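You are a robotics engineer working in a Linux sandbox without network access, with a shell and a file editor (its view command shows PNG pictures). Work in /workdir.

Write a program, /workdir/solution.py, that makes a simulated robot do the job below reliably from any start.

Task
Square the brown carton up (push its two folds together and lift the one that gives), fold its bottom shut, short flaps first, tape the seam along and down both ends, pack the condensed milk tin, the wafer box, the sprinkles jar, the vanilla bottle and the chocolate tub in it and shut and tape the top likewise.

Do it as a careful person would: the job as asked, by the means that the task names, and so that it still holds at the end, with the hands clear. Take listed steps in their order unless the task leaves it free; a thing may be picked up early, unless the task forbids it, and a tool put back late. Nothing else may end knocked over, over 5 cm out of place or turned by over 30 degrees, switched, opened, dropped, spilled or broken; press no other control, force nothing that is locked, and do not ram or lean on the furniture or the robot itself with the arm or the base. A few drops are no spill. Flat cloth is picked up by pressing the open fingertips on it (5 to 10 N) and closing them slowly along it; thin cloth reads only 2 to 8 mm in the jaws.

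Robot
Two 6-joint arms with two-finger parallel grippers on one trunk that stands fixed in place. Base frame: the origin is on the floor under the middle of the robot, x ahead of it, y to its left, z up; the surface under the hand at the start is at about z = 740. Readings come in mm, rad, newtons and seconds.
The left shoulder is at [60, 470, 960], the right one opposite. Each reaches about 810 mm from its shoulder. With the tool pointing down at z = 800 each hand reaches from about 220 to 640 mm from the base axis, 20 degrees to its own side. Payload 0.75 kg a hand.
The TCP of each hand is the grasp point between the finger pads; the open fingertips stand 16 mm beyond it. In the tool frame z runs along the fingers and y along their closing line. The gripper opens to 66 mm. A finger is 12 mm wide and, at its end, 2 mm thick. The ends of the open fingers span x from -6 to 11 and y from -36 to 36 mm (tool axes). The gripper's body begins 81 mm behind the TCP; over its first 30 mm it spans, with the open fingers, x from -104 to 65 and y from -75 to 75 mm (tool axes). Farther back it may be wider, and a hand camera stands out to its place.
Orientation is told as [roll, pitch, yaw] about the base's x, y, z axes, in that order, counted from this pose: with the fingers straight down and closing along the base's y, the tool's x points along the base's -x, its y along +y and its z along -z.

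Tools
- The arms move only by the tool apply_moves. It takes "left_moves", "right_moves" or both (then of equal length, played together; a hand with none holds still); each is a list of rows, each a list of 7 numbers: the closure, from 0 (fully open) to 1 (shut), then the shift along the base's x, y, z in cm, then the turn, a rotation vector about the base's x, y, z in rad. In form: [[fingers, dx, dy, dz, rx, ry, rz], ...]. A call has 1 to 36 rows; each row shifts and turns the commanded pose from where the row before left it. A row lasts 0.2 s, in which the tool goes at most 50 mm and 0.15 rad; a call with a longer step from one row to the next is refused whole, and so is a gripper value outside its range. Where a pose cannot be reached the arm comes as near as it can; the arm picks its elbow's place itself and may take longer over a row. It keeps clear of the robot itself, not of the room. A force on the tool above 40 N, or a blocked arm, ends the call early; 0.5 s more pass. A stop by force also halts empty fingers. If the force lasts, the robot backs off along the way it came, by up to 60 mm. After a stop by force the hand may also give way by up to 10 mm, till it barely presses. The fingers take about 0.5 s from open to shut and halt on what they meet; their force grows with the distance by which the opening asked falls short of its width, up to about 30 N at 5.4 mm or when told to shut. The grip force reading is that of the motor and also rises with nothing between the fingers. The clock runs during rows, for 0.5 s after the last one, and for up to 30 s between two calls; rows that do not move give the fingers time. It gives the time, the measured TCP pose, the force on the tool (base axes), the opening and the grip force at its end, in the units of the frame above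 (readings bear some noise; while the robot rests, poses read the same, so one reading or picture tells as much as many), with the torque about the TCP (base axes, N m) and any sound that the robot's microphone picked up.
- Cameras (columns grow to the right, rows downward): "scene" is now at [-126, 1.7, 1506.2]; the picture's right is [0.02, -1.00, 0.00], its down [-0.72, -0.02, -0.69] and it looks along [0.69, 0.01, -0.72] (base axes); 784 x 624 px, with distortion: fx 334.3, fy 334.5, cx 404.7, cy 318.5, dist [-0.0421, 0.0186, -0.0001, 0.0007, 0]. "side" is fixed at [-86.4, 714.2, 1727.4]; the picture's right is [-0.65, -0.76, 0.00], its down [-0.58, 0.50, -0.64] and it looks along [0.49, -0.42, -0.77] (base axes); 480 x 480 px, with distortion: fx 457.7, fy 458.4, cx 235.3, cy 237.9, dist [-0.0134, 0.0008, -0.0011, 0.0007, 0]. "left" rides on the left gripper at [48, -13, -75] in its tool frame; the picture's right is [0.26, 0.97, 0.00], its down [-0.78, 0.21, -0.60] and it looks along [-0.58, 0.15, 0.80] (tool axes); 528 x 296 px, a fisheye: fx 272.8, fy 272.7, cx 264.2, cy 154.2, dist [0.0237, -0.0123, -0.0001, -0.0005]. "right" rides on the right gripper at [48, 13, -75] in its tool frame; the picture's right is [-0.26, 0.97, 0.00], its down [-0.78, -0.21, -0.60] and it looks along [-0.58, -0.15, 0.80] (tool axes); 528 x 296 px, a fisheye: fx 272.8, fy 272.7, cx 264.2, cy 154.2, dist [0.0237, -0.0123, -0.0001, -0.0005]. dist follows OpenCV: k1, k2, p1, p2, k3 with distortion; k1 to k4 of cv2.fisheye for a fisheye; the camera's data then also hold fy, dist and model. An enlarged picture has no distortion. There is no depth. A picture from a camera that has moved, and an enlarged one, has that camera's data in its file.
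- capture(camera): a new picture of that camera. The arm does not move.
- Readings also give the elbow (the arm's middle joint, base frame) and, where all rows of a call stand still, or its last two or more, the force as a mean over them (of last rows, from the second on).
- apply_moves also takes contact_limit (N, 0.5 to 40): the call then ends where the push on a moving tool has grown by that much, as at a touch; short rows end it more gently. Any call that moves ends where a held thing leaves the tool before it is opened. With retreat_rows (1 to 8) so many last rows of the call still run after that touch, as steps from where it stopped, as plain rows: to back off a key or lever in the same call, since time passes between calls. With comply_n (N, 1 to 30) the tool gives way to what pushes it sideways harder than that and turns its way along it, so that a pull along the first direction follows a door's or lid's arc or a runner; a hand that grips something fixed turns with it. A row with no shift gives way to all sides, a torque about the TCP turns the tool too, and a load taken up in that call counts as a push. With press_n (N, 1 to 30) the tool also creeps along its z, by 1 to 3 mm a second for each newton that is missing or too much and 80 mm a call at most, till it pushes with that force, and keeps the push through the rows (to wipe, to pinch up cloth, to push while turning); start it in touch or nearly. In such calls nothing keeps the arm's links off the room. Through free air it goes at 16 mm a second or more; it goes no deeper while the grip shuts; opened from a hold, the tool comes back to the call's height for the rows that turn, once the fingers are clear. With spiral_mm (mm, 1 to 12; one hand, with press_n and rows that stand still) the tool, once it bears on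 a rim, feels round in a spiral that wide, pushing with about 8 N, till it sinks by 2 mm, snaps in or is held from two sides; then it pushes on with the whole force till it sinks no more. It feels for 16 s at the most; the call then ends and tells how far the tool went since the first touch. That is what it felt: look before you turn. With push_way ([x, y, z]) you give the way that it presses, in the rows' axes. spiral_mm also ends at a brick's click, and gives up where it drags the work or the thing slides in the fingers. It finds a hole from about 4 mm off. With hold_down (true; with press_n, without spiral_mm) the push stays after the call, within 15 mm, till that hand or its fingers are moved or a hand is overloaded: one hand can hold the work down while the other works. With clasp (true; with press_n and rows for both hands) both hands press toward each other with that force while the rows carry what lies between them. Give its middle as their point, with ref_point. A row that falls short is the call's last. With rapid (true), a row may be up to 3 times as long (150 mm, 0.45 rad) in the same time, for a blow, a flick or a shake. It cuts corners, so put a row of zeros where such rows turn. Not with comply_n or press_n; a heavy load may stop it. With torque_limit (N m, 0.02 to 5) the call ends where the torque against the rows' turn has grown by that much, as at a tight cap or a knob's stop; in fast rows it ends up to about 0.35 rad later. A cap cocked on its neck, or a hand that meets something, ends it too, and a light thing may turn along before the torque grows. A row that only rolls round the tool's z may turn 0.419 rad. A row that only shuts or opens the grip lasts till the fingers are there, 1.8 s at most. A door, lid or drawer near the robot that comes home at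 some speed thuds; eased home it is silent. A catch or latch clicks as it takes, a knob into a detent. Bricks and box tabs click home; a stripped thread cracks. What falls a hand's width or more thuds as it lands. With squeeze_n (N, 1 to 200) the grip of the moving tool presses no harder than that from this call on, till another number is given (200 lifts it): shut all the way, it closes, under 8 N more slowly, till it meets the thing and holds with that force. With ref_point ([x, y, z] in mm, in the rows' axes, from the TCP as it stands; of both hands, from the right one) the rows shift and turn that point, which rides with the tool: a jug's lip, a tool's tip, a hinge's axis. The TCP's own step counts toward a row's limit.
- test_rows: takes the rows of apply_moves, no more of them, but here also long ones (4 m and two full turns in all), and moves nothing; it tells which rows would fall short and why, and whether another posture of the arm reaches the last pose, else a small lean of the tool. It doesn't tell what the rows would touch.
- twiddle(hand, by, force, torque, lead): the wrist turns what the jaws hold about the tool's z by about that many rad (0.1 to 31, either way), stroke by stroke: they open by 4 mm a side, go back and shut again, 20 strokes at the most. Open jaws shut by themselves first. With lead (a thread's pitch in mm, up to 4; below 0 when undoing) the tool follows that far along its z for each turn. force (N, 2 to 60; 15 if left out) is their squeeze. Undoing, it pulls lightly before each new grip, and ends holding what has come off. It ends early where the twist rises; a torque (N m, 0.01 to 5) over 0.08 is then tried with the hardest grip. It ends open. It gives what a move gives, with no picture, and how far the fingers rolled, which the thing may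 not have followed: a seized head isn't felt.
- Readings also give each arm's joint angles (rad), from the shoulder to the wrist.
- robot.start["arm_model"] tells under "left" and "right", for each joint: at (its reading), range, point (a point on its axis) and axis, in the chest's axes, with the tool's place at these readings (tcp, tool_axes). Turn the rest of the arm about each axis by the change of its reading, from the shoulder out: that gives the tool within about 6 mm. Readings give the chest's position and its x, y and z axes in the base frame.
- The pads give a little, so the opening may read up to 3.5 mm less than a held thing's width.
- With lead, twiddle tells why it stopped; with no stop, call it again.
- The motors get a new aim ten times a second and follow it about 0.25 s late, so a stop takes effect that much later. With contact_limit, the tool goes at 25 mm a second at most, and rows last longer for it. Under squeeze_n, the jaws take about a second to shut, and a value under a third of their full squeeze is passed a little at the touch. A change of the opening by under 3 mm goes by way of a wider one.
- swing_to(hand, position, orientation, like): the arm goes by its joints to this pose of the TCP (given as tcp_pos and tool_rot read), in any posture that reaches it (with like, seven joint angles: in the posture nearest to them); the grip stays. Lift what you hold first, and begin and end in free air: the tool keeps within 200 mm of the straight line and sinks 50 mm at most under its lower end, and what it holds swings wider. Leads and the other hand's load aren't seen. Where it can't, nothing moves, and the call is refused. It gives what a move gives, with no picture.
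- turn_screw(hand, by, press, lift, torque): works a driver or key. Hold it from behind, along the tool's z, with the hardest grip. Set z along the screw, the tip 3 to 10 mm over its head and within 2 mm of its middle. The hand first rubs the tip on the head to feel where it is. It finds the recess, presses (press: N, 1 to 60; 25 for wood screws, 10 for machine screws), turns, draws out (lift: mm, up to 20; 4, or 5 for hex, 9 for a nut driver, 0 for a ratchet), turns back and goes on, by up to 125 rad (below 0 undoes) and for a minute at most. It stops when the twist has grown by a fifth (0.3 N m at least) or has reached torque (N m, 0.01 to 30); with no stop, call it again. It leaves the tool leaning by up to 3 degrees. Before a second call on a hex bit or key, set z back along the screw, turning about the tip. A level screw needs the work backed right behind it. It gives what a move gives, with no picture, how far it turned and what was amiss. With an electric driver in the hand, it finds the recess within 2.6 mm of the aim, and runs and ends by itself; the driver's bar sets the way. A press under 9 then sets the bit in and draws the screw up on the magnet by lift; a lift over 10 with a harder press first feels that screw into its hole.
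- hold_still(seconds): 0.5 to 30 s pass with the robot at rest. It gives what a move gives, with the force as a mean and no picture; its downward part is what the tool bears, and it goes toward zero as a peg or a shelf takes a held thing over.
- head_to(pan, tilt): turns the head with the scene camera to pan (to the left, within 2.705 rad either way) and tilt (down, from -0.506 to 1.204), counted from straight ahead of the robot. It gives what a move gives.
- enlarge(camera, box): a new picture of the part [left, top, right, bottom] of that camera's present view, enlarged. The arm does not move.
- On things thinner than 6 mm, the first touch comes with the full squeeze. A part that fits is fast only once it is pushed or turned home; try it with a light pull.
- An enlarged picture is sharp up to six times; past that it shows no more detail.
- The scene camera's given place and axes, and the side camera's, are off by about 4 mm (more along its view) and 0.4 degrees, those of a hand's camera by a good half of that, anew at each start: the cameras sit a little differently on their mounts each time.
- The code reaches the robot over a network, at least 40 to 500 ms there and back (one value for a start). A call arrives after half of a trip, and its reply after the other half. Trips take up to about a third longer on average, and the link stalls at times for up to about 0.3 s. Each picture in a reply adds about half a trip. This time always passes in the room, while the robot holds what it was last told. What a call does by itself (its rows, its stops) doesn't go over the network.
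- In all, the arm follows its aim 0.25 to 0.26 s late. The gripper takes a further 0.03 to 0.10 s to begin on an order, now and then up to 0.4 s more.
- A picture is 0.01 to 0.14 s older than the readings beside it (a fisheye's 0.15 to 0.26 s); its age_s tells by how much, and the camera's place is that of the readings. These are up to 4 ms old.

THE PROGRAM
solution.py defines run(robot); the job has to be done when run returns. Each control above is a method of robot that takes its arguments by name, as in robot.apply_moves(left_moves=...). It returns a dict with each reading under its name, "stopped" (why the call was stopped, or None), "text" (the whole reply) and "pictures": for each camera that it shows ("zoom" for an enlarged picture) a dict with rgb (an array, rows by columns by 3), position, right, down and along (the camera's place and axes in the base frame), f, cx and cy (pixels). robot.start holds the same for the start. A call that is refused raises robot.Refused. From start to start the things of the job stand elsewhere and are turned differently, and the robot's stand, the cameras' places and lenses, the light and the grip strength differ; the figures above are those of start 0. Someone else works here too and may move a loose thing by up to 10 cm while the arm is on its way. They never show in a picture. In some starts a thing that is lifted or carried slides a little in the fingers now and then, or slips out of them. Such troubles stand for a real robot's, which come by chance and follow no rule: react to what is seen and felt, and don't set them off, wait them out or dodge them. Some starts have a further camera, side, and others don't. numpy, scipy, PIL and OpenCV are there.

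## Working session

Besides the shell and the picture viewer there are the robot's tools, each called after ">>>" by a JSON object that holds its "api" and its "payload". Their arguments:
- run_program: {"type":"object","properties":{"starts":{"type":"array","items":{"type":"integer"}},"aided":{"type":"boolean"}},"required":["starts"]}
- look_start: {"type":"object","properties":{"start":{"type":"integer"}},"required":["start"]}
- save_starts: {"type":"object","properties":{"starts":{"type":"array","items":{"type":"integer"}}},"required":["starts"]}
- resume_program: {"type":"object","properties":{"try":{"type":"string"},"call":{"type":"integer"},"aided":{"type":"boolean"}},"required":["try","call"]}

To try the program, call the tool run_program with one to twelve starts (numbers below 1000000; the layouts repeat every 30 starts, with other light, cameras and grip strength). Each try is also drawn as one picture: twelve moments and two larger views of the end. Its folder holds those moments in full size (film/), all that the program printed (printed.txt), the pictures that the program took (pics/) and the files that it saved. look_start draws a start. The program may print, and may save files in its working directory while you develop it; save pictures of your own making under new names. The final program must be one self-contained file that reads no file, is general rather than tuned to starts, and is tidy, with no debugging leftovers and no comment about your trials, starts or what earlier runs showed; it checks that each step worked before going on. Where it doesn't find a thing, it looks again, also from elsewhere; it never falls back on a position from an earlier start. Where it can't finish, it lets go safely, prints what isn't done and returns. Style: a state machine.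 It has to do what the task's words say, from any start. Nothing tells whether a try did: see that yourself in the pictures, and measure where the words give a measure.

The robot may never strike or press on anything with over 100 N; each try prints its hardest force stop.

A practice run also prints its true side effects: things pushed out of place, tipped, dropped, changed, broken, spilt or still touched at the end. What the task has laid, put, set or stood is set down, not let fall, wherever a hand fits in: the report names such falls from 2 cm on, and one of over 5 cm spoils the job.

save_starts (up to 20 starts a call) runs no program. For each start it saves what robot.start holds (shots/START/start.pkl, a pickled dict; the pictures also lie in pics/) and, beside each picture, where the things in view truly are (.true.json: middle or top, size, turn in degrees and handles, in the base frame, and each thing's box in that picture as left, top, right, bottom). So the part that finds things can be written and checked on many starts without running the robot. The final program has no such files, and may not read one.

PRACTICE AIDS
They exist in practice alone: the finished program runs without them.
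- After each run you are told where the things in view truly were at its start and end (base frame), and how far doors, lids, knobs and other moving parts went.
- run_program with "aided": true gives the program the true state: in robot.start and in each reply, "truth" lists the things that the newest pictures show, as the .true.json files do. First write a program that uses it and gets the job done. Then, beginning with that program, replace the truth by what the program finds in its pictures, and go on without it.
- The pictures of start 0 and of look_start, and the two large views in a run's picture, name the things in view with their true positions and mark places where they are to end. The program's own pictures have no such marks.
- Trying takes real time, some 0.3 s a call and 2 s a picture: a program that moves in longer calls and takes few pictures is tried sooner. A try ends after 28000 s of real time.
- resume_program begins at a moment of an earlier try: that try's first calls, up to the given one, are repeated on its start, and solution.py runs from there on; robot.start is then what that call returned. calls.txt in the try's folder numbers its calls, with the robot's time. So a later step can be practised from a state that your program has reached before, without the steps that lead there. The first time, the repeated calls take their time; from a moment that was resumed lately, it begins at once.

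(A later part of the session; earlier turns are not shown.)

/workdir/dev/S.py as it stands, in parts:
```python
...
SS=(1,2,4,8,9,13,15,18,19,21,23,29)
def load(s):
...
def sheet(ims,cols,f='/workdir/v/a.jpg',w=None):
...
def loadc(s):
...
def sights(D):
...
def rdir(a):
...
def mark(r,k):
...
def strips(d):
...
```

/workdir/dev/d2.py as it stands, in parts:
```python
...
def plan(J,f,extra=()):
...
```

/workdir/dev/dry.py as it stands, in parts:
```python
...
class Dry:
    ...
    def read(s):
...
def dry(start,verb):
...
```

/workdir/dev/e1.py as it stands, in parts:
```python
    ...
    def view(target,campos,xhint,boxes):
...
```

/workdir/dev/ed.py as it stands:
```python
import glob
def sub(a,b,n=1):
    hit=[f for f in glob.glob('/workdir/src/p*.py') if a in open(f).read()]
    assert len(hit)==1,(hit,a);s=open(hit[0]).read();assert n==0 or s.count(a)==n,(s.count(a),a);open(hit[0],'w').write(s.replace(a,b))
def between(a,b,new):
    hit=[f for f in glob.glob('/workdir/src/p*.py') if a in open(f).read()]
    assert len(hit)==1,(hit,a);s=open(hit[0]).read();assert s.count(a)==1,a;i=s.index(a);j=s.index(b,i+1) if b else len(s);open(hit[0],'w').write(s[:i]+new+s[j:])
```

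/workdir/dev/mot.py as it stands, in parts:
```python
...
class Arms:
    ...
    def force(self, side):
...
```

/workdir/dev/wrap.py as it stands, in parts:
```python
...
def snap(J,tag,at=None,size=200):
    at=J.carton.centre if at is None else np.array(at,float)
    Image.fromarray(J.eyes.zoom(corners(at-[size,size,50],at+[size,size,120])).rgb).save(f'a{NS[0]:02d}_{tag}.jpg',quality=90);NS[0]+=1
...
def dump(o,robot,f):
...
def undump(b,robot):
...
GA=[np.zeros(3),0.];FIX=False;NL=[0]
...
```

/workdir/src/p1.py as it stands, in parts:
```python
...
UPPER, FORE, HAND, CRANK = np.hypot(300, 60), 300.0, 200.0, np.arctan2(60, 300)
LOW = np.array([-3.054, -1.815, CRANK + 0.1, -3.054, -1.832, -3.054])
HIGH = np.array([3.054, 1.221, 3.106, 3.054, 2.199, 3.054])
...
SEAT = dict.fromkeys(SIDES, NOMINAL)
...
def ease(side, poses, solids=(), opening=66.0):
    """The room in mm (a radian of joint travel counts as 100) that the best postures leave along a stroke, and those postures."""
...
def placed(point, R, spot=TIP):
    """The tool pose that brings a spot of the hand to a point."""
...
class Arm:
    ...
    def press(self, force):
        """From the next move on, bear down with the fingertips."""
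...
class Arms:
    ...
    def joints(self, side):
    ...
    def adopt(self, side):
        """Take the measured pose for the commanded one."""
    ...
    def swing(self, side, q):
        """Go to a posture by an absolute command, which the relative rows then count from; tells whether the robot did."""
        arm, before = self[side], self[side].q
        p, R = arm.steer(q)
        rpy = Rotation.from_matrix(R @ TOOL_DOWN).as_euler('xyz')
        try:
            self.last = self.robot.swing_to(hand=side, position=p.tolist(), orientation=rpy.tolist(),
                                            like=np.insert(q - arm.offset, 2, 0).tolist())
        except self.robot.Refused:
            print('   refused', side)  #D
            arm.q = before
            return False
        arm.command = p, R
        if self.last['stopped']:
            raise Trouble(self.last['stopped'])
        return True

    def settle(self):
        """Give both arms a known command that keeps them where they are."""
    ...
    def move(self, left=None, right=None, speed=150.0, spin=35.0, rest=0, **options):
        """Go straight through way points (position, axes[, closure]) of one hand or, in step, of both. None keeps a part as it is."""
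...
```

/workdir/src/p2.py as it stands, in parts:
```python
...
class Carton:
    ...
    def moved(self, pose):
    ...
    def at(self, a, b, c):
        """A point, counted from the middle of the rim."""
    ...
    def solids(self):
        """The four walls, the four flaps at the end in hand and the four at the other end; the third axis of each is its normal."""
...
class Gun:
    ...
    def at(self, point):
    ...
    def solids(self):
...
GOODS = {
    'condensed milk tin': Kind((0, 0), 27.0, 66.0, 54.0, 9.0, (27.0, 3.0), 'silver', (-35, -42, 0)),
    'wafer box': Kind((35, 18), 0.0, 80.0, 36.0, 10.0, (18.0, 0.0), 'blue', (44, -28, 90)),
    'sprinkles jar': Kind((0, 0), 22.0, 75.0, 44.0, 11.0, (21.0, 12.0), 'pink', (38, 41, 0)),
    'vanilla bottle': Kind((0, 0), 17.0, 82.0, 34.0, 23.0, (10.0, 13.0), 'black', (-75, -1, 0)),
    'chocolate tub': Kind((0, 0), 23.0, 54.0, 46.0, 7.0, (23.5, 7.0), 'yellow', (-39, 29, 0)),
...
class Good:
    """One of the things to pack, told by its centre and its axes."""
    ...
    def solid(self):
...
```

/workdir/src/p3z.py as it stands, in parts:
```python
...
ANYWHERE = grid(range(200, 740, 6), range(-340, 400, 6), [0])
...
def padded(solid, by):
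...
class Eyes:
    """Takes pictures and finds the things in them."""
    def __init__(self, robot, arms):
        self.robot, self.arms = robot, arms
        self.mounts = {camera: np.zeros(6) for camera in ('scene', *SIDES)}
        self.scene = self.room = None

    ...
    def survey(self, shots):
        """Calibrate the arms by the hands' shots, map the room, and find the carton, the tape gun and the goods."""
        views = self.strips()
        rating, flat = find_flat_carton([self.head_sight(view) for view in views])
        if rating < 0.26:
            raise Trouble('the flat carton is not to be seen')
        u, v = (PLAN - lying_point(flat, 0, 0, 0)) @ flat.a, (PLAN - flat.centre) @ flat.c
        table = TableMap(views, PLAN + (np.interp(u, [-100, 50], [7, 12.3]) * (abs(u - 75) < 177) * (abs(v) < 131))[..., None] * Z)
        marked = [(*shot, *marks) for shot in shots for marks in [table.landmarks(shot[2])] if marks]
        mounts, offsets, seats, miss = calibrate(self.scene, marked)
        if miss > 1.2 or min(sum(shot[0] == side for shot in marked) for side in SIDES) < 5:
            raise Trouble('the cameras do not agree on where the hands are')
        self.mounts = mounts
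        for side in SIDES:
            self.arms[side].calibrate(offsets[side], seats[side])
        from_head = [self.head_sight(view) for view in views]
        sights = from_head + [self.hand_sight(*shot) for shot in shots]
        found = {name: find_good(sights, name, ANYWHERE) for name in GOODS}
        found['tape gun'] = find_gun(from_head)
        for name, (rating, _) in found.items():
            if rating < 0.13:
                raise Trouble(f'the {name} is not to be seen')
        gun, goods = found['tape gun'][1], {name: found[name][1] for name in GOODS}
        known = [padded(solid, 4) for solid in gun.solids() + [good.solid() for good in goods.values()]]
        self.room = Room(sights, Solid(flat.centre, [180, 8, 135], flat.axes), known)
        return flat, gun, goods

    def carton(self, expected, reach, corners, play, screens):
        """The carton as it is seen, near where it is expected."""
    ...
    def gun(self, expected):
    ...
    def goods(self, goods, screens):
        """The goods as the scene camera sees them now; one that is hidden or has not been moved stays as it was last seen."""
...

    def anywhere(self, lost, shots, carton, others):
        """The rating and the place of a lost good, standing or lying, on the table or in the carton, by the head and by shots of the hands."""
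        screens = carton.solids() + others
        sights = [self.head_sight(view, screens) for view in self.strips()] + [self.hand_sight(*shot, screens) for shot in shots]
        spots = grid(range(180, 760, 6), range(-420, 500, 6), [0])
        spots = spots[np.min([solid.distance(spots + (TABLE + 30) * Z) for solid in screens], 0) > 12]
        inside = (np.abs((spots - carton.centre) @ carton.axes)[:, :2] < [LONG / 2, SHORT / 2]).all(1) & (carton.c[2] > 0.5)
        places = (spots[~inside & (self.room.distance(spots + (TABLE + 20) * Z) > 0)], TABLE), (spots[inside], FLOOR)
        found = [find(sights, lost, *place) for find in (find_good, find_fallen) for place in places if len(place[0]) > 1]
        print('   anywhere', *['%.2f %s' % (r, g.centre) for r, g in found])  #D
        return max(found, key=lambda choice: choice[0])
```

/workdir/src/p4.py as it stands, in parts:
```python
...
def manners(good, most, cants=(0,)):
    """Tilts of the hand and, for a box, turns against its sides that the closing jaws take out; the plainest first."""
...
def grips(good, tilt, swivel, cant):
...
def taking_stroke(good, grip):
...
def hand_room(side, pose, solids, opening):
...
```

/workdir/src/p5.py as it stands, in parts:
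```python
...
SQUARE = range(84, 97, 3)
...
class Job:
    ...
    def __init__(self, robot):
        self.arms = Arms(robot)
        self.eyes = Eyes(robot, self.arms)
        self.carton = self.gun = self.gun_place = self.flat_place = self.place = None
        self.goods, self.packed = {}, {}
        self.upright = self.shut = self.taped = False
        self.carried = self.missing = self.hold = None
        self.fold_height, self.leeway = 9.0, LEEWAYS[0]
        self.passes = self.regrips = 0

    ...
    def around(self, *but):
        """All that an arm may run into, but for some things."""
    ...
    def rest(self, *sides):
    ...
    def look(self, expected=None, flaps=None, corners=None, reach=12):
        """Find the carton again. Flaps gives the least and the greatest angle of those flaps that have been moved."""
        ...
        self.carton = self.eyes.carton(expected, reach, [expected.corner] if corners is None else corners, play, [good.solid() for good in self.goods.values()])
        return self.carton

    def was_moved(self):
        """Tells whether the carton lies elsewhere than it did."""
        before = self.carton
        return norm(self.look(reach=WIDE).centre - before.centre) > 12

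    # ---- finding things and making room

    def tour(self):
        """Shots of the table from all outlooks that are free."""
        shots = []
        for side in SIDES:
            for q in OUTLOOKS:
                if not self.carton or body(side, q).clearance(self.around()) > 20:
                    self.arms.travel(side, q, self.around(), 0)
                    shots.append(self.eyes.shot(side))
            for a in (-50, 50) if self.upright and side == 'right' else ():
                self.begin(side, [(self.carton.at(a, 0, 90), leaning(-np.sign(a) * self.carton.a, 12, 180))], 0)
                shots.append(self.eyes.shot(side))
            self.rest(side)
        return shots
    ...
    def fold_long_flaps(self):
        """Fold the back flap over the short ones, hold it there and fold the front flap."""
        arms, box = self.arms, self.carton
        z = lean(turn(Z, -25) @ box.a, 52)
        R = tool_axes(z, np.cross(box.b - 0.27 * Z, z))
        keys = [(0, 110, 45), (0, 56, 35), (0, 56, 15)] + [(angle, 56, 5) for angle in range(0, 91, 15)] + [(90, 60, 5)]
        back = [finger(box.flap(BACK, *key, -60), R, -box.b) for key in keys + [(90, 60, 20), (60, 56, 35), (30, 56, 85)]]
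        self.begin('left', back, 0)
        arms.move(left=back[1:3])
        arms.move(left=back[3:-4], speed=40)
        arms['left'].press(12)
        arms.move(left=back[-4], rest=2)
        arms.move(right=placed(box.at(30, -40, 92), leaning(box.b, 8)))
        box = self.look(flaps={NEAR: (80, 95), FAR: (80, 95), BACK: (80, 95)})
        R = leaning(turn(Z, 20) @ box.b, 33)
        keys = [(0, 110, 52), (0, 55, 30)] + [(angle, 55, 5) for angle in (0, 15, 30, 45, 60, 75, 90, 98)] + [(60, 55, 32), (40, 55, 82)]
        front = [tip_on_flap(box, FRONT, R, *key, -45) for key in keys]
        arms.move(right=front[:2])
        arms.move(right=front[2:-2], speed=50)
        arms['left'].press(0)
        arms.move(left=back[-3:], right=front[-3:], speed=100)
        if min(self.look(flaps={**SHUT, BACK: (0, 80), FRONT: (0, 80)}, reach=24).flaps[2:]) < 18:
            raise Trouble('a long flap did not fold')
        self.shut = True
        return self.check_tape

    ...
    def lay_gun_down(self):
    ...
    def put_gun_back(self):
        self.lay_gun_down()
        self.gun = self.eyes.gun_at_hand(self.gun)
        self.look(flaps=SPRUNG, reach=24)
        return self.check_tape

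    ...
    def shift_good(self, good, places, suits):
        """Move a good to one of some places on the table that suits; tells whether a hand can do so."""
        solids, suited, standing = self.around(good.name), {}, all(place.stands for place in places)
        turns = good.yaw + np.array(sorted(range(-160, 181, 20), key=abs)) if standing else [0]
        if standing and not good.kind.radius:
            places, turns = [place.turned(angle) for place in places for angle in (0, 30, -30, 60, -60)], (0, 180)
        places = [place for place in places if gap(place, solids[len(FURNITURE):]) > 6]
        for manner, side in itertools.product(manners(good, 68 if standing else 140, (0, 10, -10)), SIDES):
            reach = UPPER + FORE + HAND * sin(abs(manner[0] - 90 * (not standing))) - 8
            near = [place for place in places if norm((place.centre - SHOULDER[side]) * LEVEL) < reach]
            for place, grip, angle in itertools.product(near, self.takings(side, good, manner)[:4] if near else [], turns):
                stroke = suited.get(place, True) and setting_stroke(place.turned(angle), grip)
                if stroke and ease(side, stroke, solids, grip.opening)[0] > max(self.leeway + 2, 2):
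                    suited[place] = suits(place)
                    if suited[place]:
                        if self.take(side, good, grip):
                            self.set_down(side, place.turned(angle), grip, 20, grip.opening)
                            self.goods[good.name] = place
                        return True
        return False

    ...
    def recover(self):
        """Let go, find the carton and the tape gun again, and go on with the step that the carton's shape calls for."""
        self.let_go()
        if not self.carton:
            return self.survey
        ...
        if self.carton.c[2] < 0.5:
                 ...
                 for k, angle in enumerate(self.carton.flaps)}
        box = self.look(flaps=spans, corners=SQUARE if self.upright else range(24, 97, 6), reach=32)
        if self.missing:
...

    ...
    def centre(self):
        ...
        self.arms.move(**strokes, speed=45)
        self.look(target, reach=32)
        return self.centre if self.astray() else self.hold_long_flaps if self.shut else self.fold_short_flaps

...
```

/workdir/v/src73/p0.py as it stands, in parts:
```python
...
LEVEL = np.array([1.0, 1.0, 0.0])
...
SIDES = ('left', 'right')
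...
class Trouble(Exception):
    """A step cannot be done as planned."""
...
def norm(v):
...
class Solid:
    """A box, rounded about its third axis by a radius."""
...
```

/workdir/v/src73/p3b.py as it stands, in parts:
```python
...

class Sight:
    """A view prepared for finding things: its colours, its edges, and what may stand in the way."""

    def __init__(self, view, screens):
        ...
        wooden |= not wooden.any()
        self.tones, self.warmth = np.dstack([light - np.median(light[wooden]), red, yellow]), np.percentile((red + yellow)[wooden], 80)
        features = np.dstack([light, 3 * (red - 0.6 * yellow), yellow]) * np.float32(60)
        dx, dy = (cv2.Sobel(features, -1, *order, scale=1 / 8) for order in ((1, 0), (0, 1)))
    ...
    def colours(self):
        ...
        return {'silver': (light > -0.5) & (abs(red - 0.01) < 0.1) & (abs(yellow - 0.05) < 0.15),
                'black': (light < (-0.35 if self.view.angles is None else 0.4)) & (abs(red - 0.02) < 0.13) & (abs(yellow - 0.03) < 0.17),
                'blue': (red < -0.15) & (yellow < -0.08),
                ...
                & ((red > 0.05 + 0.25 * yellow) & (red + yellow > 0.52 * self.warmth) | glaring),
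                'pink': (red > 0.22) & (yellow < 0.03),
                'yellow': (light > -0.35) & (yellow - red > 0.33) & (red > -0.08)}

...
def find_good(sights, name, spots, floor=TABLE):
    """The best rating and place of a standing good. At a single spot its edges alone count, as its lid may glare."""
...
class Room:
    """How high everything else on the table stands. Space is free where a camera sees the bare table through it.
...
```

```bash
cd /workdir && cp -r src v/src76 && cat > /tmp/e.py <<'E'
exec(open('/workdir/dev/ed.py').read())
sub("""        self.tones, self.warmth = np.dstack([light - np.median(light[wooden]), red, yellow]), np.percentile((red + yellow)[wooden], 80)
""","""        self.tones = np.dstack([light, red, yellow])
        self.tones += WOOD - np.median(self.tones[wooden], 0)
        self.warmth = np.percentile(self.tones[wooden][:, 1:].sum(1), 80)
""")
sub('''class Sight:
    """A view prepared for finding things: its colours, its edges, and what may stand in the way."""
''','''class Sight:
    """A view prepared for finding things: its colours, balanced by that of the table, its edges, and what may stand in the way."""
''')
sub("""finding things

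def lines""","""finding things

# The tones of the table: lightness, red against green and green against blue, all as logarithms.
WOOD = np.float32([0.0, 0.22, 0.33])


def lines""")
sub("(abs(red - 0.02) < 0.13) & (abs(yellow - 0.03) < 0.17)","(abs(red - 0.03) < 0.13) & (abs(yellow - 0.03) < 0.17)")
sub("'pink': (red > 0.22) & (yellow < 0.03)","'pink': (red > 0.17) & (yellow < 0.02)")
sub("(yellow - red > 0.33)","(yellow - red > 0.3)")
# arms
sub("CRANK + 0.1, -3.054","CRANK + 0.36, -3.054")
sub("""LOW = np.array([-3.054""","""
# The range of the joints. The elbow stays bent, since the friction of a stretched arm reads as a great force.
LOW = np.array([-3.054""")
sub("""        if self.last['stopped']:
            raise Trouble(self.last['stopped'])
        return True""","""        if self.last['stopped']:
            self.adopt(side)
            raise Trouble(self.last['stopped'])
        return True""")
sub("""                self.lay_gun_down()
        self.rest()
""","""                self.lay_gun_down()
        self.rest()
        arms.settle()
""")
sub("""        arms.move(left=back[1:3])
""","""        arms['right'].press(10)
        arms.move(left=back[1:3], right=(None, None))
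""")
sub("""        arms.move(right=placed(box.at(30, -40, 92)""","""        arms['right'].press(0)
        arms.move(right=placed(box.at(30, -40, 92)""")
sub("corners=SQUARE if self.upright else range(24, 97, 6), reach=32)","corners=SQUARE if self.carton.corner > 85 else range(24, 97, 3), reach=32)")
# lookalikes
sub("self.scene = self.room = None","self.scene = self.room = self.first_views = self.first_goods = None")
sub("""        return flat, gun, goods
""","""        self.first_views, self.first_goods = [(sight.view, sight.screens) for sight in from_head], dict(goods)
        return flat, gun, goods
""")
between("""        found = [find(sights, lost, *place)""","        print('   anywhere'","""        found = [self.seek(find, sights, lost, *place) for find in (find_good, find_fallen) for place in places if len(place[0]) > 1]
""")
sub("""    def anywhere(self""",'''    def seek(self, find, sights, name, spots, floor):
        """What a finder finds of a good, passing over other things that have looked like it from the first."""
        before = [Sight(*view) for view in self.first_views]
        for _ in range(3):
            rating, good = find(sights, name, spots, floor)
            near = norm((spots - good.centre) * LEVEL) < 24
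            if rating < 0.15 or near.sum() < 2 or norm(good.centre - self.first_goods[name].centre) < 50:
                return rating, good
            if find(before, name, spots[near], floor)[0] < 0.8 * rating:
                return rating, good
            spots = spots[~near]
        return 0.0, good

    def anywhere(self''')
E
python3 /tmp/e.py; cat >> dev/wrap.py <<'E'
Eyes.__getstate__=lambda s:{**s.__dict__,'first_views':[]}
E
sed -i 's/    at=J.carton.centre if at is None else/    at=np.array([450,0,780.]) if not J.carton else J.carton.centre if at is None else/' dev/wrap.py
python3 dev/c9.py 0 & python3 dev/c9.py 1; wait; cat dev/par; dev/par dev/dry.py; ls runs/*/any*.pkl
```

```text
21 vanilla bottle 0.41 [154.6  97.    0. ]
45 vanilla bottle 0.41 [ 50.  102.3   0. ]
[0.36 0.43 0.55 0.4  0.58 0.53 0.35] [0.49 0.53 0.59 0.47 0.67 0.61 0.41] [[0.15 0.16 0.21 0.27 0.28]
 [0.26 0.26 0.31 0.35 0.37]]
32 chocolate tub 0.61 [21. -4.  0.]
56 vanilla bottle 0.38 [146.  167.7   0. ]
[0.4  0.45 0.52 0.38 0.49 0.57 0.34] [0.5  0.57 0.6  0.46 0.65 0.62 0.4 ] [[0.16 0.18 0.22 0.27 0.31]
 [0.26 0.27 0.32 0.37 0.38]]
#!/bin/bash
export OMP_NUM_THREADS=1; python3 $1 1 2 4 8 9 13 > /tmp/a 2>&1 & python3 $1 15 18 19 21 23 29 >/tmp/b 2>&1; wait; cat /tmp/a /tmp/b | sed 's/\[ */[/g; s/  */ /g' | tail -${2:-40}
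1 l-jar0 l-tin0 | l-box22 r-box10 l-jar0 r-jar10 l-tin0 r-tin10 l-bottle0 r-bottle15 l-tub15 r-tub10 t745 cpu67
2 l-bottle22 l-tin0 stand(trunk-1) | r-bottle5 l-tin0 r-tin5 l-jar0 r-jar10 l-tub22 r-tub5 l-box15 pack(room1) r-box0 tape(room0) t750 cpu27
4 l-jar0 l-box10 | r-jar10 l-tin40 r-tin10 l-box0 r-box5 l-bottle0 r-bottle10 l-tub40 r-tub5 t740 cpu10
8 | r-tin10 l-box10 r-box0 l-jar0 r-jar10 l-bottle0 r-bottle10 l-tub10 r-tub5 t703 cpu8
9 l-tin0 l-bottle0 | r-tin5 l-box22 r-box0 l-jar0 r-jar10 l-bottle0 r-bottle10 l-tub5 r-tub5 t759 cpu9
13 l-bottle0 flip(trunk1) | r-bottle10 l-jar0 r-jar10 l-box50 l-box10 r-box10 l-tin0 r-tin10 l-tub0 r-tub5 t730 cpu102
15 l-bottle0 l-tin10 stand(trunk-3) | r-tin5 r-bottle15 l-box0 r-box0 l-jar0 r-jar10 l-tub22 r-tub5 t694 cpu10
18 l-bottle0 l-box40 | r-bottle5 l-tin0 r-tin5 l-box30 r-box5 l-jar5 r-jar10 l-tub5 r-tub5 t732 cpu11
19 r-tin5 l-bottle10 | r-tin5 r-bottle15 l-box15 r-box0 l-jar22 r-jar10 l-tub0 r-tub5 t734 cpu9
21 l-box0 flip(room1) | r-box10 l-tin0 r-tin5 l-jar0 r-jar10 l-bottle0 r-bottle10 l-tub50 r-tub5 t739 cpu10
23 l-jar10 l-box40 l-tin0 l-bottle5 | r-bottle5 l-tin0 r-tin5 l-box30 r-box10 l-jar5 r-jar10 l-tub22 r-tub5 t787 cpu26
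29 r-bottle22 l-jar0 | r-bottle10 l-tin0 r-tin5 l-box30 r-box0 l-jar0 r-jar10 l-tub0 r-tub5 tape(room0) t744 cpu9
runs/068_start15/any00.pkl
runs/068_start15/any01.pkl
runs/068_start15/any02.pkl
runs/068_start15/any03.pkl
runs/068_start2/any00.pkl
runs/068_start2/any01.pkl
runs/068_start2/any02.pkl
runs/068_start2/any03.pkl
runs/068_start29/any00.pkl
runs/068_start29/any01.pkl
runs/068_start29/any02.pkl
runs/068_start29/any03.pkl
runs/069_start0/any00.pkl
runs/069_start15/any00.pkl
runs/069_start15/any01.pkl
runs/069_start15/any02.pkl
runs/069_start15/any03.pkl
runs/069_start29/any00.pkl
runs/070_start1/any00.pkl
runs/070_start23/any00.pkl
runs/071_start1/any00.pkl
runs/071_start1/any01.pkl
runs/071_start29/any00.pkl
runs/071_start4/any00.pkl
runs/071_start4/any01.pkl
runs/072_start23/any00.pkl
runs/072_start23/any01.pkl
runs/072_start23/any02.pkl
runs/072_start5/any00.pkl
runs/072_start7/any00.pkl
runs/073_start16/any00.pkl
runs/073_start16/any01.pkl
runs/073_start16/any02.pkl
runs/073_start19/any00.pkl
runs/073_start22/any00.pkl
runs/074_start30/any00.pkl
runs/074_start30/any01.pkl
runs/074_start38/any00.pkl
runs/074_start38/any01.pkl
runs/074_start43/any00.pkl
runs/076_start66/any00.pkl
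runs/076_start66/any01.pkl
runs/076_start66/any02.pkl
runs/076_start66/any03.pkl
runs/076_start66/any04.pkl
runs/076_start66/any05.pkl
runs/076_start72/any00.pkl
runs/076_start72/any01.pkl
runs/076_start72/any02.pkl
runs/076_start74/any00.pkl
```

```bash
cd /workdir && cat > /tmp/a.py <<'E'
exec(open('/workdir/dev/S.py').read())
ims=[]
for s in map(int,sys.argv[1:]):
    D=loadc(s);a,b=sights(D);flat,gun,goods=pickle.load(open(f'v/f{s}.pkl','rb'));goods={n:Good(n,g.centre,g.axes) for n,g in goods.items()}
    known=[padded(x,4) for x in gun.solids()+[g.solid() for g in goods.values()]]
    r=Room(a+b,Solid(flat.centre,[180,8,135],flat.axes),known);o=pickle.load(open(f'v/room{s}.pkl','rb'))
    a,b=sights(D)
    print(s,(r.height>0).sum(),(o.height>0).sum(),((r.height-o.height)>12).sum(),((r.height-o.height)<-12).sum(),(r.elbow_room>20).sum(),(o.elbow_room>20).sum(),[round(find_good(a+b,n,ANYWHERE)[0],2) for n in GOODS])
E
dev/par /tmp/a.py | sed 's/np.float64//g'
cat > /tmp/b.py <<'E'
exec(open('/workdir/dev/S.py').read())
for d in sorted(glob.glob('runs/07[1-46]_*')):
    st=int(d.split('start')[-1]);ms=sorted(glob.glob(d+'/m[0-9]*.pkl'))
    if len(ms)<2 or st%30 in SS: continue
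    J=mark(f'{int(d[5:8])}_{st}',1)
    if not J.carton: continue
    pickle.dump(J.eyes.room,open(f'v/room{st%30}.pkl','wb'));pickle.dump((J.carton,J.gun,J.goods),open(f'v/f{st%30}.pkl','wb'))
E
python3 /tmp/b.py; ls v/room*.pkl | wc -l; export OMP_NUM_THREADS=1; python3 dev/dry.py 0 3 5 6 7 10 11 12 14 > /tmp/a 2>&1 & python3 dev/dry.py 16 17 20 22 24 25 26 27 28 > /tmp/b 2>&1; wait; cat /tmp/a /tmp/b
```

```text
1 5671 5580 239 29 9697 9735 [(0.39), (0.49), (0.56), (0.38), (0.54)]
2 7125 6981 235 169 10529 10613 [(0.42), (0.51), (0.55), (0.44), (0.59)]
4 5546 5637 181 327 11402 11284 [(0.43), (0.42), (0.54), (0.33), (0.62)]
8 7763 7720 234 330 10616 10620 [(0.36), (0.48), (0.5), (0.39), (0.61)]
9 7082 7051 167 37 10973 10987 [(0.41), (0.52), (0.52), (0.39), (0.59)]
13 6487 6496 36 374 10111 10107 [(0.44), (0.41), (0.5), (0.4), (0.65)]
15 6259 6131 248 30 10312 10424 [(0.37), (0.35), (0.55), (0.33), (0.54)]
18 6617 6211 1024 143 10007 10183 [(0.42), (0.56), (0.56), (0.37), (0.63)]
19 5974 5978 47 62 11245 11239 [(0.4), (0.41), (0.51), (0.38), (0.6)]
21 7960 8122 157 275 9973 9983 [(0.39), (0.4), (0.55), (0.24), (0.59)]
23 7141 7401 16 711 10998 10853 [(0.44), (0.43), (0.51), (0.35), (0.53)]
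29 7567 7819 196 703 10325 10179 [(0.43), (0.45), (0.53), (0.46), (0.49)]
30
Still running in the background as job /tmp/bash_jobs.1000/5271b1507fb8 (pid 16169).
```

```bash
sleep 240; cat /tmp/a /tmp/b; ps aux | grep dry.py | head -3
```

```text
0 l-box0 | r-box10 l-tin0 r-tin5 l-jar22 r-jar10 l-bottle5 r-bottle10 l-tub22 r-tub5 t721 cpu9
3 l-jar0 | r-jar10 l-tin0 r-tin5 l-tub22 r-tub5 l-box40 r-box0 l-bottle0 pack(room-5) r-bottle10 t718 cpu26
5 l-tin0 stand(trunk-1) | r-tin5 l-box0 r-box0 l-jar22 r-jar10 l-bottle10 r-bottle10 l-tub0 r-tub5 t716 cpu9
6 l-tin0 l-jar0 flip(trunk-0) | r-tin15 l-box22 r-box10 l-bottle30 r-bottle10 l-jar0 r-jar10 l-tub0 r-tub5 tape_seam(taur5) t727 cpu89
7 l-bottle0 flip(trunk2) | r-bottle10 l-tin0 r-tin5 l-box40 r-box5 l-jar30 r-jar10 l-tub0 r-tub5 t715 cpu9
10 l-jar0 l-tin0 | r-jar10 l-tin0 r-tin10 l-box0 r-box10 l-bottle30 r-bottle10 l-tub0 r-tub5 t741 cpu16
11 stand(trunk-2) | r-tin10 l-box22 r-box0 l-jar5 r-jar10 l-bottle0 r-bottle10 l-tub10 r-tub5 tape(room-5) t722 cpu8
12 l-tin0 l-box40 l-bottle60 flip(trunk1) | r-tin10 l-box22 r-box10 l-jar30 pack(sing12) r-jar10 l-bottle0 r-bottle10 l-tub5 r-tub5 t752 cpu17
14 l-box5 l-tin0 l-jar0 stand(trunk1) | l-tin0 r-tin5 l-box0 r-box0 l-jar0 r-jar10 l-bottle0 r-bottle10 l-tub15 r-tub5 tape(room1) t792 cpu10
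16 l-tin0 | r-jar10 l-tin0 r-tin5 l-tub10 r-tub5 l-bottle22 r-bottle10 FAIL fetch no hand can get at the wafer box t546 cpu53
17 l-jar0 l-tin5 l-tub30 | r-jar10 l-tin0 r-tin5 l-box10 r-box5 l-bottle5 r-bottle10 l-tub30 r-tub5 t759 cpu13
20 l-tin0 l-jar0 | l-box30 r-box10 l-tin0 r-tin10 l-bottle0 r-bottle10 l-tub22 pack(lim1) r-tub5 l-jar0 r-jar10 t755 cpu74
22 l-jar0 l-tin0 flip(trunk-0) | r-tin15 l-jar10 r-jar10 l-box22 r-box5 l-bottle5 r-bottle10 l-tub0 r-tub10 tape_seam(taur6) t734 cpu93
24 l-tin0 l-box0 flip(trunk1) | r-tin10 l-jar0 r-jar10 l-bottle0 r-bottle10 l-box10 l-box10 r-box10 l-tub15 pack(room-4) r-tub5 t754 cpu158
25 l-box0 l-tin0 flip(trunk0) | l-jar10 r-jar10 l-tin15 r-tin15 l-box0 r-box5 l-bottle10 r-bottle10 l-tub10 pack(room-1) r-tub5 tape_seam(taur7) t758 cpu224
26 r-box30 l-tin0 l-bottle0 l-jar0 | r-bottle5 l-tin0 r-tin5 l-box0 r-box0 l-jar0 r-jar10 l-tub10 r-tub5 t758 cpu11
27 | r-tin10 l-box10 r-box5 l-jar0 r-jar10 l-bottle30 r-bottle10 l-tub0 r-tub5 t695 cpu10
28 l-jar0 stand(trunk-0) | r-tin5 l-box5 r-box0 l-jar0 r-jar10 l-bottle40 r-bottle10 l-tub22 r-tub5 t709 cpu10
agent    16211  0.0  0.0   4320  2640 ?        S    10:49   0:00 grep dry.py
```

```bash
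cd /workdir && cat > /tmp/a.py <<'E'
import sys;sys.argv=sys.argv[:1]
exec(open('/workdir/dev/d2.py').read())
dry(16,0);plan(J,'v/p.png')
for g in J.goods.values(): print(g.name,g.centre,g.yaw)
J.arms.last=None;dump((J,'pack',SEAT,GA),J.arms.robot,'/tmp/j16.pkl')
fs=sorted(glob.glob('runs/073_start16/pics/*zoom*.[pj][np]g'))
sheet([Image.open('v/p.png').crop((100,0,900,650)),Image.open(fs[1]).convert('RGB')],2,w=600)
E
python3 /tmp/a.py; dev/pr 73 'take' 16 | cut -c1-100
```

```text
16 l-tin0 | r-jar10 l-tin0 r-tin5 l-tub10 r-tub5 l-bottle22 r-bottle10 FAIL fetch no hand can get at the wafer box t546 cpu55
wafer box [640.4 130.7 780. ] 78.4
== 16
 take left wafer box 22 [1.7 1. ] held 0.24 [-7.6 4.7]4 make_room t161 box[1 11 0]t0
 gun 0.49 [ 0. -1.9 0.2] hold 0.29 [-0.5 3.3 18.3] 46 gun@[0 1 3]16 take_gun t315 gun@[0 1 3]
 take right sprinkles jar 5 [0. 0.3] held 0.20 [0.7 4. ] packed 0.47 [2.6 0. ]25 pack t518 
 take left condensed milk tin 0 [2. 0.3] held 0.27 [-2.8 1.7]26 pack t543 tin[-5 1 0]t0
 take right condensed milk tin 15 [0.3 1. ] held 0.22 [2. 6.] packed 0.26 [ 3. -1.]27 pack t580 
 take left chocolate tub 5 [1.4 0. ] held 0.24 [-2. 0.3]28 pack t624 tub[-3 3 0]t0
 take right chocolate tub 10 [1.3 0.3] held 0.42 [-2. -1.7] packed 0.50 [ 1. -4.3]29 pack t672 
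 take left vanilla bottle 0 [1.7 1. ] held 0.18 [ 2.3 -5.7]30 pack t704 bottle[-5 3 0]t0
 take right vanilla bottle 10 [1. 0.] held 0.23 [ 2.3 -2. ] packed 0.24 [ 4.7 -3. ]31 pack t736 
```

View /workdir/v/a.jpg

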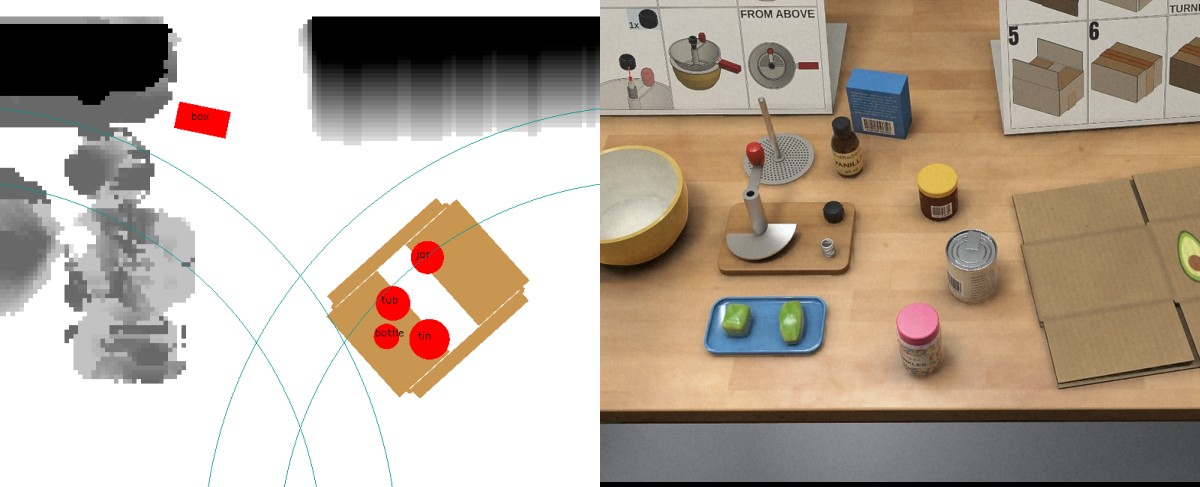

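```bash
cd /workdir && cat > /tmp/a.py <<'E'
import sys;sys.argv=sys.argv[:1]
exec(open('/workdir/dev/d2.py').read())
J=undump(open('/tmp/j16.pkl','rb').read(),None)[0];good=J.goods['wafer box'];side='left';J.leeway=-14
solids, sure = J.around(good.name), J.around(good.name, J.eyes.room);o=[]
LOW[2]=CRANK+.1
for m in manners(good,68,(0,10,-10,18,-18)):
    for k,grip in enumerate(grips(good,*m)):
        st=taking_stroke(good,grip);r,path=ease(side,st,solids,grip.opening)
        if path is not None and r>-14: o.append((m,k,round(r),round(hand_room(side, st[1], sure + [good.solid()], grip.opening),1),round(np.degrees(path[:,2].min()-CRANK))))
for x in o: print(*x)
E
python3 /tmp/a.py | head -50 | paste - - 
```

```text
(15, 0, -18) 2 -5 7.8 13	(15, 0, -18) 3 -12 8.6 15
(10, 13, -18) 3 2 6.0 11	(15, 13, -18) 2 -7 7.3 20
(15, 13, -18) 3 -1 5.9 22	(22, 26, -10) 2 -13 4.3 16
(22, 26, -10) 3 -12 3.7 18	(22, 13, -18) 2 -8 6.9 29
(22, 35, -10) 2 -11 -0.2 21	(30, 13, -18) 2 -8 6.5 35
(15, 26, -18) 2 -5 4.3 21	(15, 26, -18) 3 -3 2.0 23
(22, 26, -18) 2 -13 4.0 33	(22, 26, -18) 3 -11 1.6 34
(15, 35, -18) 2 0 1.1 18	(15, 35, -18) 3 -3 -1.8 21
(15, -35, -18) 0 -6 1.1 13	(22, 35, -18) 2 -10 0.5 34
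(22, -35, -18) 0 -2 0.5 18	(22, -35, -18) 1 2 -2.0 15
(30, -35, -18) 0 4 -0.0 19	(30, -35, -18) 1 1 -2.4 17
```

```bash
cd /workdir && cat > /tmp/e.py <<'E'
exec(open('/workdir/dev/ed.py').read())
sub("(0, 10, -10)), SIDES)","(0, 10, -10, 18, -18)), SIDES)")
sub("self.passes = self.regrips = 0","self.passes = self.regrips = 0")
sub("""        self.look(target, reach=32)
        return self.centre""","""        self.look(target, corners=SQUARE, reach=32)
        return self.centre""")
E
python3 /tmp/e.py; export OMP_NUM_THREADS=1; python3 dev/dry.py 16 & cat > /tmp/a.py <<'E'
exec(open('/workdir/dev/S.py').read())
for r,k in (('76_72',0),('76_72',1),('76_74',0),('76_66',1)):
    J=mark(r,1);E=J.eyes;V,name,carton,others,T,ga=undump(open(rdir(r)+f'/any{k:02d}.pkl','rb').read(),None)
    E.first_views=[(s.view.moved(E.mounts['scene']),s.screens) for s in strips(rdir(r))];E.first_goods=J.goods
    E.strips=lambda:V[:4];E.head_sight=lambda v,s:Sight(*v);E.hand_sight=lambda v,s,_:Sight(v,s)
    t=time.time();E.anywhere(name,V[4:],carton,others);print(name,T[name]['centre'],time.time()-t)
E
python3 /tmp/a.py; wait;  grep -v again runs/076_start66/log.txt | grep -E 'jar@' | tail -7 | sed 's/C\[.*\] jar/jar/' | cut -c1-150
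```

```text
16 survey t58 cpu0 ()
 l-tin0 make_room t76 cpu0 (taul12@594:0/2 room12@608:0/1)
 l-box22 make_room t96 cpu7 (lim5@609:3/4 taul4@594:0/2 room-8@588:5/6)
 make_room t99 cpu0 (lim11@56:0/12)
 slide t112 cpu0 ()
 slide t112 cpu0 ()
 square t134 cpu0 (goods10@196:8/10)
 stand t150 cpu0 (trunk4@227:5/9)
 fold_first_flap t163 cpu0 (hands5@245:17/22)
 fold_second_flap t174 cpu0 ()
 fold_short_flaps t185 cpu0 ()
 fold_long_flaps t204 cpu0 ()
 check_tape t204 cpu0 ()
 hold_long_flaps t210 cpu0 ()
 take_gun t221 cpu0 (lim9@358:6/7 room-6@358:6/7)
 tape t235 cpu0 (taur12@372:7/9)
 tape_seam t274 cpu0 (hands10@372:4/16)
 put_gun_back t286 cpu0 (lim9@421:0/1 room-6@421:0/1)
 check_tape t289 cpu0 ()
 flip t320 cpu0 (trunk5@483:0/4)
 | spread t337 cpu0 (lim9@73:17/18 room11@494:21/31)
 spread t353 cpu0 ()
 spread t353 cpu0 ()
 r-jar10 pack t378 cpu1 (taur10@594:0/2)
 l-tin0 pack t398 cpu1 (lim10@630:3/5)
 r-tin5 pack t425 cpu0 (lim11@56:26/27 taur10@594:0/2)
 l-box22 pack t444 cpu1 (lim9@594:1/2 taul5@594:0/2)
 r-box5 pack t468 cpu0 (taur10@594:0/2)
 l-tub10 pack t487 cpu2 (lim10@629:1/2 taul7@594:0/2)
 r-tub5 pack t517 cpu1 ()
 l-bottle22 pack t537 cpu3 (lim11@56:1/10 room3@588:5/6 taul9@594:0/2)
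 r-bottle10 pack t569 cpu1 (lim5@630:6/37)
 pack t572 cpu0 ()
 raise_flaps t584 cpu0 (lim10@73:12/13)
 raise_flaps t600 cpu0 (lim11@73:0/22)
 raise_flaps t600 cpu0 ()
 fold_short_flaps t616 cpu0 (lim6@73:1/24)
 fold_long_flaps t637 cpu0 ()
 check_tape t637 cpu0 ()
 hold_long_flaps t649 cpu0 ()
 take_gun t661 cpu0 (lim9@358:6/7 room-6@358:6/7)
 tape t674 cpu0 (taur10@372:6/8)
 tape_seam t713 cpu0 (hands9@372:4/15 lim9@403:4/5 taul11@403:4/5)
 put_gun_back t725 cpu0 (lim9@421:0/1 room-6@421:0/1)
 check_tape t728 cpu0 ()
 finish t732 cpu0 ()
 t732 cpu21
   anywhere 0.08 [229.  93. 781.] 0.34 [638.  -74.5 757. ]
vanilla bottle [646.0, -75.0, 757.0] 10.172237634658813
   anywhere 0.00 [ 347.7 -335.3  781. ] 0.07 [ 369.1 -152.   788. ] 0.15 [464. 385. 757.] 0.22 [ 451.  -196.5  764. ]
vanilla bottle [646.0, -75.0, 757.0] 17.81504487991333
   anywhere 0.52 [404.6 117.3 773. ] 0.06 [ 378.  -202.7  780. ] 0.31 [408. 119. 767.] 0.19 [ 445.  -229.5  774. ]
condensed milk tin [408.0, 119.0, 773.0] 12.704322338104248
   anywhere 0.00 [  0.    0.  777.5] 0.00 [  0.    0.  784.5] 0.13 [ 519.5 -174.   762. ] 0.10 [ 303.5 -106.5  769. ]
sprinkles jar [913.0, 561.0, 22.0] 71.38297843933105
790 pack l:e[0 -1 1] o43 jar@[0 0 -3]t0
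793 pack l:e[0 0 1] o43 jar@[0 -1 -3]t0
796 pack l:e[0 1 -1] o43 jar@[0 0 -3]t0
799 pack l:e[0 1 -1] o43 jar@[0 0 -2]t45
800 pack l:e[-1 1 -2] o66 jar@[219 292 354]t84
802 pack l:e[1 0 0] o66 jar@[-111 931 336]t90  thud, thud
804 pack l:e[1 -1 2] o0 jar@[-247 1107 213]t90
```

```bash
cd /workdir && dev/mk "SNAP=()"
```

```text
(no output)
```

>>> {"api": "run_program", "payload": {"starts": [80,88,93,95,96,97,100,101,102,106,114,115], "aided": true}}

```text
start 80: the program ran to its end; ended at 1259 s after 581 calls; force stops 0; side effects: none; picture: runs/077_start80/film.png
truly, at the start (base frame, mm): brown carton middle [429.0, -98.0, 742.0], turned -68.0 degrees; condensed milk tin middle [439.0, 65.0, 773.0], turned -158.0 degrees; brown carton inside top [383.0, -117.0, 818.0], turned -68.0 degrees; wafer box middle [642.0, 196.0, 780.0], turned -112.0 degrees; sprinkles jar middle [335.0, 125.0, 777.0], turned 74.0 degrees; vanilla bottle middle [445.0, 135.0, 781.0], turned -6.0 degrees; chocolate tub middle [612.0, 91.0, 767.0], turned 61.0 degrees; brown carton left bottom flap middle [336.0, -108.0, 748.0], turned to 0.0 degrees (shut 90.0, open 0.0); brown carton front bottom flap middle [342.0, -133.0, 742.0], turned to 0.0 degrees (shut 90.0, open 0.0); brown carton left wall middle [420.0, -75.0, 748.0], turned to 2.0 degrees (shut 90.0, open 0.0); brown carton back bottom flap middle [398.0, -272.0, 751.0], turned to 0.0 degrees (shut 90.0, open 0.0); yellow pudding basin middle [515.0, 460.0, 776.0], turned -90.0 degrees; brown carton left top flap middle [503.0, -41.0, 748.0], turned to 0.0 degrees (shut 90.0, open 0.0); brown carton back wall middle [485.0, -237.0, 751.0], turned to 178.0 degrees (shut 90.0, open 0.0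); brown carton front top flap middle [516.0, -63.0, 742.0], turned to 0.0 degrees (shut 90.0, open 0.0); brown carton back top flap middle [572.0, -202.0, 751.0], turned to 0.0 degrees (shut 90.0, open 0.0)
truly, at the end (base frame, mm): brown carton middle [461.0, -109.0, 797.0], turned -47.0 degrees; condensed milk tin middle [358.0, -163.0, 780.0], turned 5.0 degrees; brown carton inside top [404.0, -161.0, 748.0], turned -47.0 degrees; wafer box middle [412.0, -216.0, 787.0], turned 39.0 degrees; sprinkles jar middle [459.0, -168.0, 785.0], turned 72.0 degrees; vanilla bottle middle [358.0, -109.0, 788.0], turned 80.0 degrees; chocolate tub middle [402.0, -120.0, 774.0], turned 88.0 degrees; push pop lid middle [361.0, -586.0, 749.0], turned -90.0 degrees; push pop tube middle [369.0, -672.0, 777.0], turned -90.0 degrees; avocado cube middle [382.0, 314.0, 756.0], turned -96.0 degrees; push pop lid middle [448.0, -586.0, 749.0], turned -90.0 degrees; blue tasting dish middle [382.0, 285.0, 744.0], turned -90.0 degrees; avocado wedge middle [382.0, 256.0, 756.0], turned -84.0 degrees; push pop tube middle [451.0, -672.0, 777.0], turned -90.0 degrees; crank paddle middle [510.0, 306.0, 800.0], turned 0.0 degrees; yellow pudding basin middle [515.0, 460.0, 776.0], turned -90.0 degrees
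truly, parts that move: brown carton left bottom flap turns from 90 (shut) to 0 (open) degrees: 0 at the start, 0 to 106.2 on the way, 89.7 at the end; brown carton front bottom flap turns from 90 (shut) to 0 (open) degrees: 0 at the start, -3.8 to 90.4 on the way, 90 at the end; brown carton left wall turns from 90 (shut) to 0 (open) degrees: 2 at the start, 2 to 94 on the way, 87.4 at the end; brown carton back bottom flap turns from 90 (shut) to 0 (open) degrees: 0 at the start, -9.9 to 90.7 on the way, 90 at the end; brown carton left top flap turns from 90 (shut) to 0 (open) degrees: 0 at the start, -62 to 106.4 on the way, 90 at the end; brown carton back wall turns from 90 (shut) to 0 (open) degrees: 178 at the start, 86 to 178 on the way, 92.6 at the end; brown carton front top flap turns from 90 (shut) to 0 (open) degrees: 0 at the start, -59.3 to 90.7 on the way, 90.3 at the end; brown carton back top flap turns from 90 (shut) to 0 (open) degrees: 0 at the start, -60.9 to 90.3 on the way, 90.2 at the end

start 88: the program ran to its end; ended at 1014 s after 503 calls; force stops 0; side effects: none; picture: runs/077_start88/film.png
truly, at the start (base frame, mm): brown carton middle [446.0, -153.0, 742.0], turned -105.0 degrees; condensed milk tin middle [307.0, 57.0, 773.0], turned 31.0 degrees; brown carton inside top [398.0, -140.0, 818.0], turned -105.0 degrees; wafer box middle [557.0, 153.0, 780.0], turned 106.0 degrees; sprinkles jar middle [419.0, 72.0, 777.0], turned 97.0 degrees; vanilla bottle middle [596.0, 28.0, 781.0], turned -170.0 degrees; chocolate tub middle [511.0, 20.0, 767.0], turned 137.0 degrees; brown carton back wall middle [407.0, -297.0, 751.0], turned to 178.0 degrees (shut 90.0, open 0.0); brown carton back bottom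 flap middle [317.0, -273.0, 751.0], turned to 0.0 degrees (shut 90.0, open 0.0); coil spring middle [423.0, 176.0, 762.0], turned -90.0 degrees; avocado wedge middle [332.0, 206.0, 756.0], turned -84.0 degrees; brown carton back top flap middle [498.0, -322.0, 751.0], turned to 0.0 degrees (shut 90.0, open 0.0); crank paddle middle [460.0, 256.0, 800.0], turned 0.0 degrees; lock knob middle [477.0, 176.0, 761.0], turned -90.0 degrees; blue tasting dish middle [332.0, 235.0, 744.0], turned -90.0 degrees; avocado cube middle [332.0, 264.0, 756.0], turned -96.0 degrees
truly, at the end (base frame, mm): brown carton middle [454.0, -104.0, 797.0], turned -46.0 degrees; condensed milk tin middle [345.0, -167.0, 780.0], turned -97.0 degrees; brown carton inside top [399.0, -157.0, 748.0], turned -46.0 degrees; wafer box middle [411.0, -211.0, 787.0], turned 44.0 degrees; sprinkles jar middle [456.0, -154.0, 785.0], turned 10.0 degrees; vanilla bottle middle [349.0, -107.0, 788.0], turned -155.0 degrees; chocolate tub middle [396.0, -114.0, 774.0], turned 0.0 degrees; push pop lid middle [311.0, -636.0, 749.0], turned -90.0 degrees; yellow pudding basin middle [465.0, 410.0, 776.0], turned -90.0 degrees; green tape gun middle [453.0, -504.0, 769.0], turned 7.0 degrees; avocado cube middle [332.0, 264.0, 756.0], turned -96.0 degrees; push pop lid middle [398.0, -636.0, 749.0], turned -90.0 degrees; push pop tube middle [319.0, -722.0, 777.0], turned -90.0 degrees; crank paddle middle [460.0, 256.0, 800.0], turned 0.0 degrees; push pop tube middle [401.0, -722.0, 777.0], turned -90.0 degrees; blue tasting dish middle [332.0, 235.0, 744.0], turned -90.0 degrees
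truly, parts that move: brown carton back wall turns from 90 (shut) to 0 (open) degrees: 178 at the start, 85.8 to 178 on the way, 92.6 at the end; brown carton back bottom flap turns from 90 (shut) to 0 (open) degrees: 0 at the start, -10.6 to 90.7 on the way, 90 at the end; brown carton back top flap turns from 90 (shut) to 0 (open) degrees: 0 at the start, -60.4 to 90.3 on the way, 90.2 at the end; brown carton left wall turns from 90 (shut) to 0 (open) degrees: 2 at the start, 2 to 94.2 on the way, 87.4 at the end; brown carton front bottom flap turns from 90 (shut) to 0 (open) degrees: 0 at the start, -3.6 to 90.4 on the way, 90 at the end; brown carton left bottom flap turns from 90 (shut) to 0 (open) degrees: 0 at the start, 0 to 105.4 on the way, 89.7 at the end; brown carton front top flap turns from 90 (shut) to 0 (open) degrees: 0 at the start, -59.3 to 90.7 on the way, 90.3 at the end; brown carton left top flap turns from 90 (shut) to 0 (open) degrees: 0 at the start, -60.9 to 106.5 on the way, 90 at the end

start 93: the program ran to its end; ended at 963 s after 501 calls; force stops 0; side effects: none; picture: runs/077_start93/film.png
truly, at the start (base frame, mm): brown carton middle [413.0, -140.0, 742.0], turned -90.0 degrees; condensed milk tin middle [436.0, 93.0, 773.0], turned 4.0 degrees; brown carton inside top [364.0, -140.0, 818.0], turned -90.0 degrees; wafer box middle [639.0, 84.0, 780.0], turned 81.0 degrees; sprinkles jar middle [338.0, 6.0, 777.0], turned 114.0 degrees; vanilla bottle middle [551.0, 178.0, 781.0], turned 162.0 degrees; chocolate tub middle [529.0, 17.0, 767.0], turned 67.0 degrees; coil spring middle [423.0, 176.0, 762.0], turned -90.0 degrees; avocado wedge middle [332.0, 206.0, 756.0], turned -84.0 degrees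; crank paddle middle [460.0, 256.0, 800.0], turned 0.0 degrees; lock knob middle [477.0, 176.0, 761.0], turned -90.0 degrees; blue tasting dish middle [332.0, 235.0, 744.0], turned -90.0 degrees; avocado cube middle [332.0, 264.0, 756.0], turned -96.0 degrees; oak peg board middle [450.0, 228.0, 757.0], turned -90.0 degrees; brown carton left bottom flap middle [323.0, -115.0, 748.0], turned to 0.0 degrees (shut 90.0, open 0.0); brown carton left wall middle [413.0, -115.0, 748.0], turned to 2.0 degrees (shut 90.0, open 0.0)
truly, at the end (base frame, mm): brown carton middle [460.0, -119.0, 797.0], turned -49.0 degrees; condensed milk tin middle [350.0, -177.0, 780.0], turned -149.0 degrees; brown carton inside top [402.0, -170.0, 748.0], turned -49.0 degrees; wafer box middle [412.0, -227.0, 787.0], turned -141.0 degrees; sprinkles jar middle [457.0, -174.0, 785.0], turned 56.0 degrees; vanilla bottle middle [355.0, -120.0, 788.0], turned -111.0 degrees; chocolate tub middle [401.0, -124.0, 774.0], turned 18.0 degrees; push pop lid middle [311.0, -636.0, 749.0], turned -90.0 degrees; yellow pudding basin middle [465.0, 410.0, 776.0], turned -90.0 degrees; push pop lid middle [398.0, -636.0, 749.0], turned -90.0 degrees; avocado cube middle [332.0, 264.0, 756.0], turned -96.0 degrees; push pop tube middle [319.0, -722.0, 777.0], turned -90.0 degrees; green tape gun middle [454.0, -497.0, 769.0], turned 3.0 degrees; crank paddle middle [460.0, 256.0, 800.0], turned 0.0 degrees; push pop tube middle [401.0, -722.0, 777.0], turned -90.0 degrees; blue tasting dish middle [332.0, 235.0, 744.0], turned -90.0 degrees
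truly, parts that move: brown carton left bottom flap turns from 90 (shut) to 0 (open) degrees: 0 at the start, 0 to 105.3 on the way, 89.7 at the end; brown carton left wall turns from 90 (shut) to 0 (open) degrees: 2 at the start, 2 to 93.3 on the way, 87.4 at the end; brown carton back bottom flap turns from 90 (shut) to 0 (open) degrees: 0 at the start, -10.4 to 90.7 on the way, 90 at the end; brown carton back wall turns from 90 (shut) to 0 (open) degrees: 178 at the start, 86.7 to 178 on the way, 92.6 at the end; brown carton front bottom flap turns from 90 (shut) to 0 (open) degrees: 0 at the start, -4 to 90.5 on the way, 90 at the end; brown carton back top flap turns from 90 (shut) to 0 (open) degrees: 0 at the start, -61.2 to 90.3 on the way, 90.2 at the end; brown carton left top flap turns from 90 (shut) to 0 (open) degrees: 0 at the start, -60.9 to 105 on the way, 90 at the end; brown carton front top flap turns from 90 (shut) to 0 (open) degrees: 0 at the start, -59.9 to 90.7 on the way, 90.3 at the end

start 95: the program ran to its end; ended at 668 s after 354 calls; force stops 0; side effects: kit box back bottom is still touched; kit box front bottom is still touched; kit gun is still touched; picture: runs/077_start95/film.png
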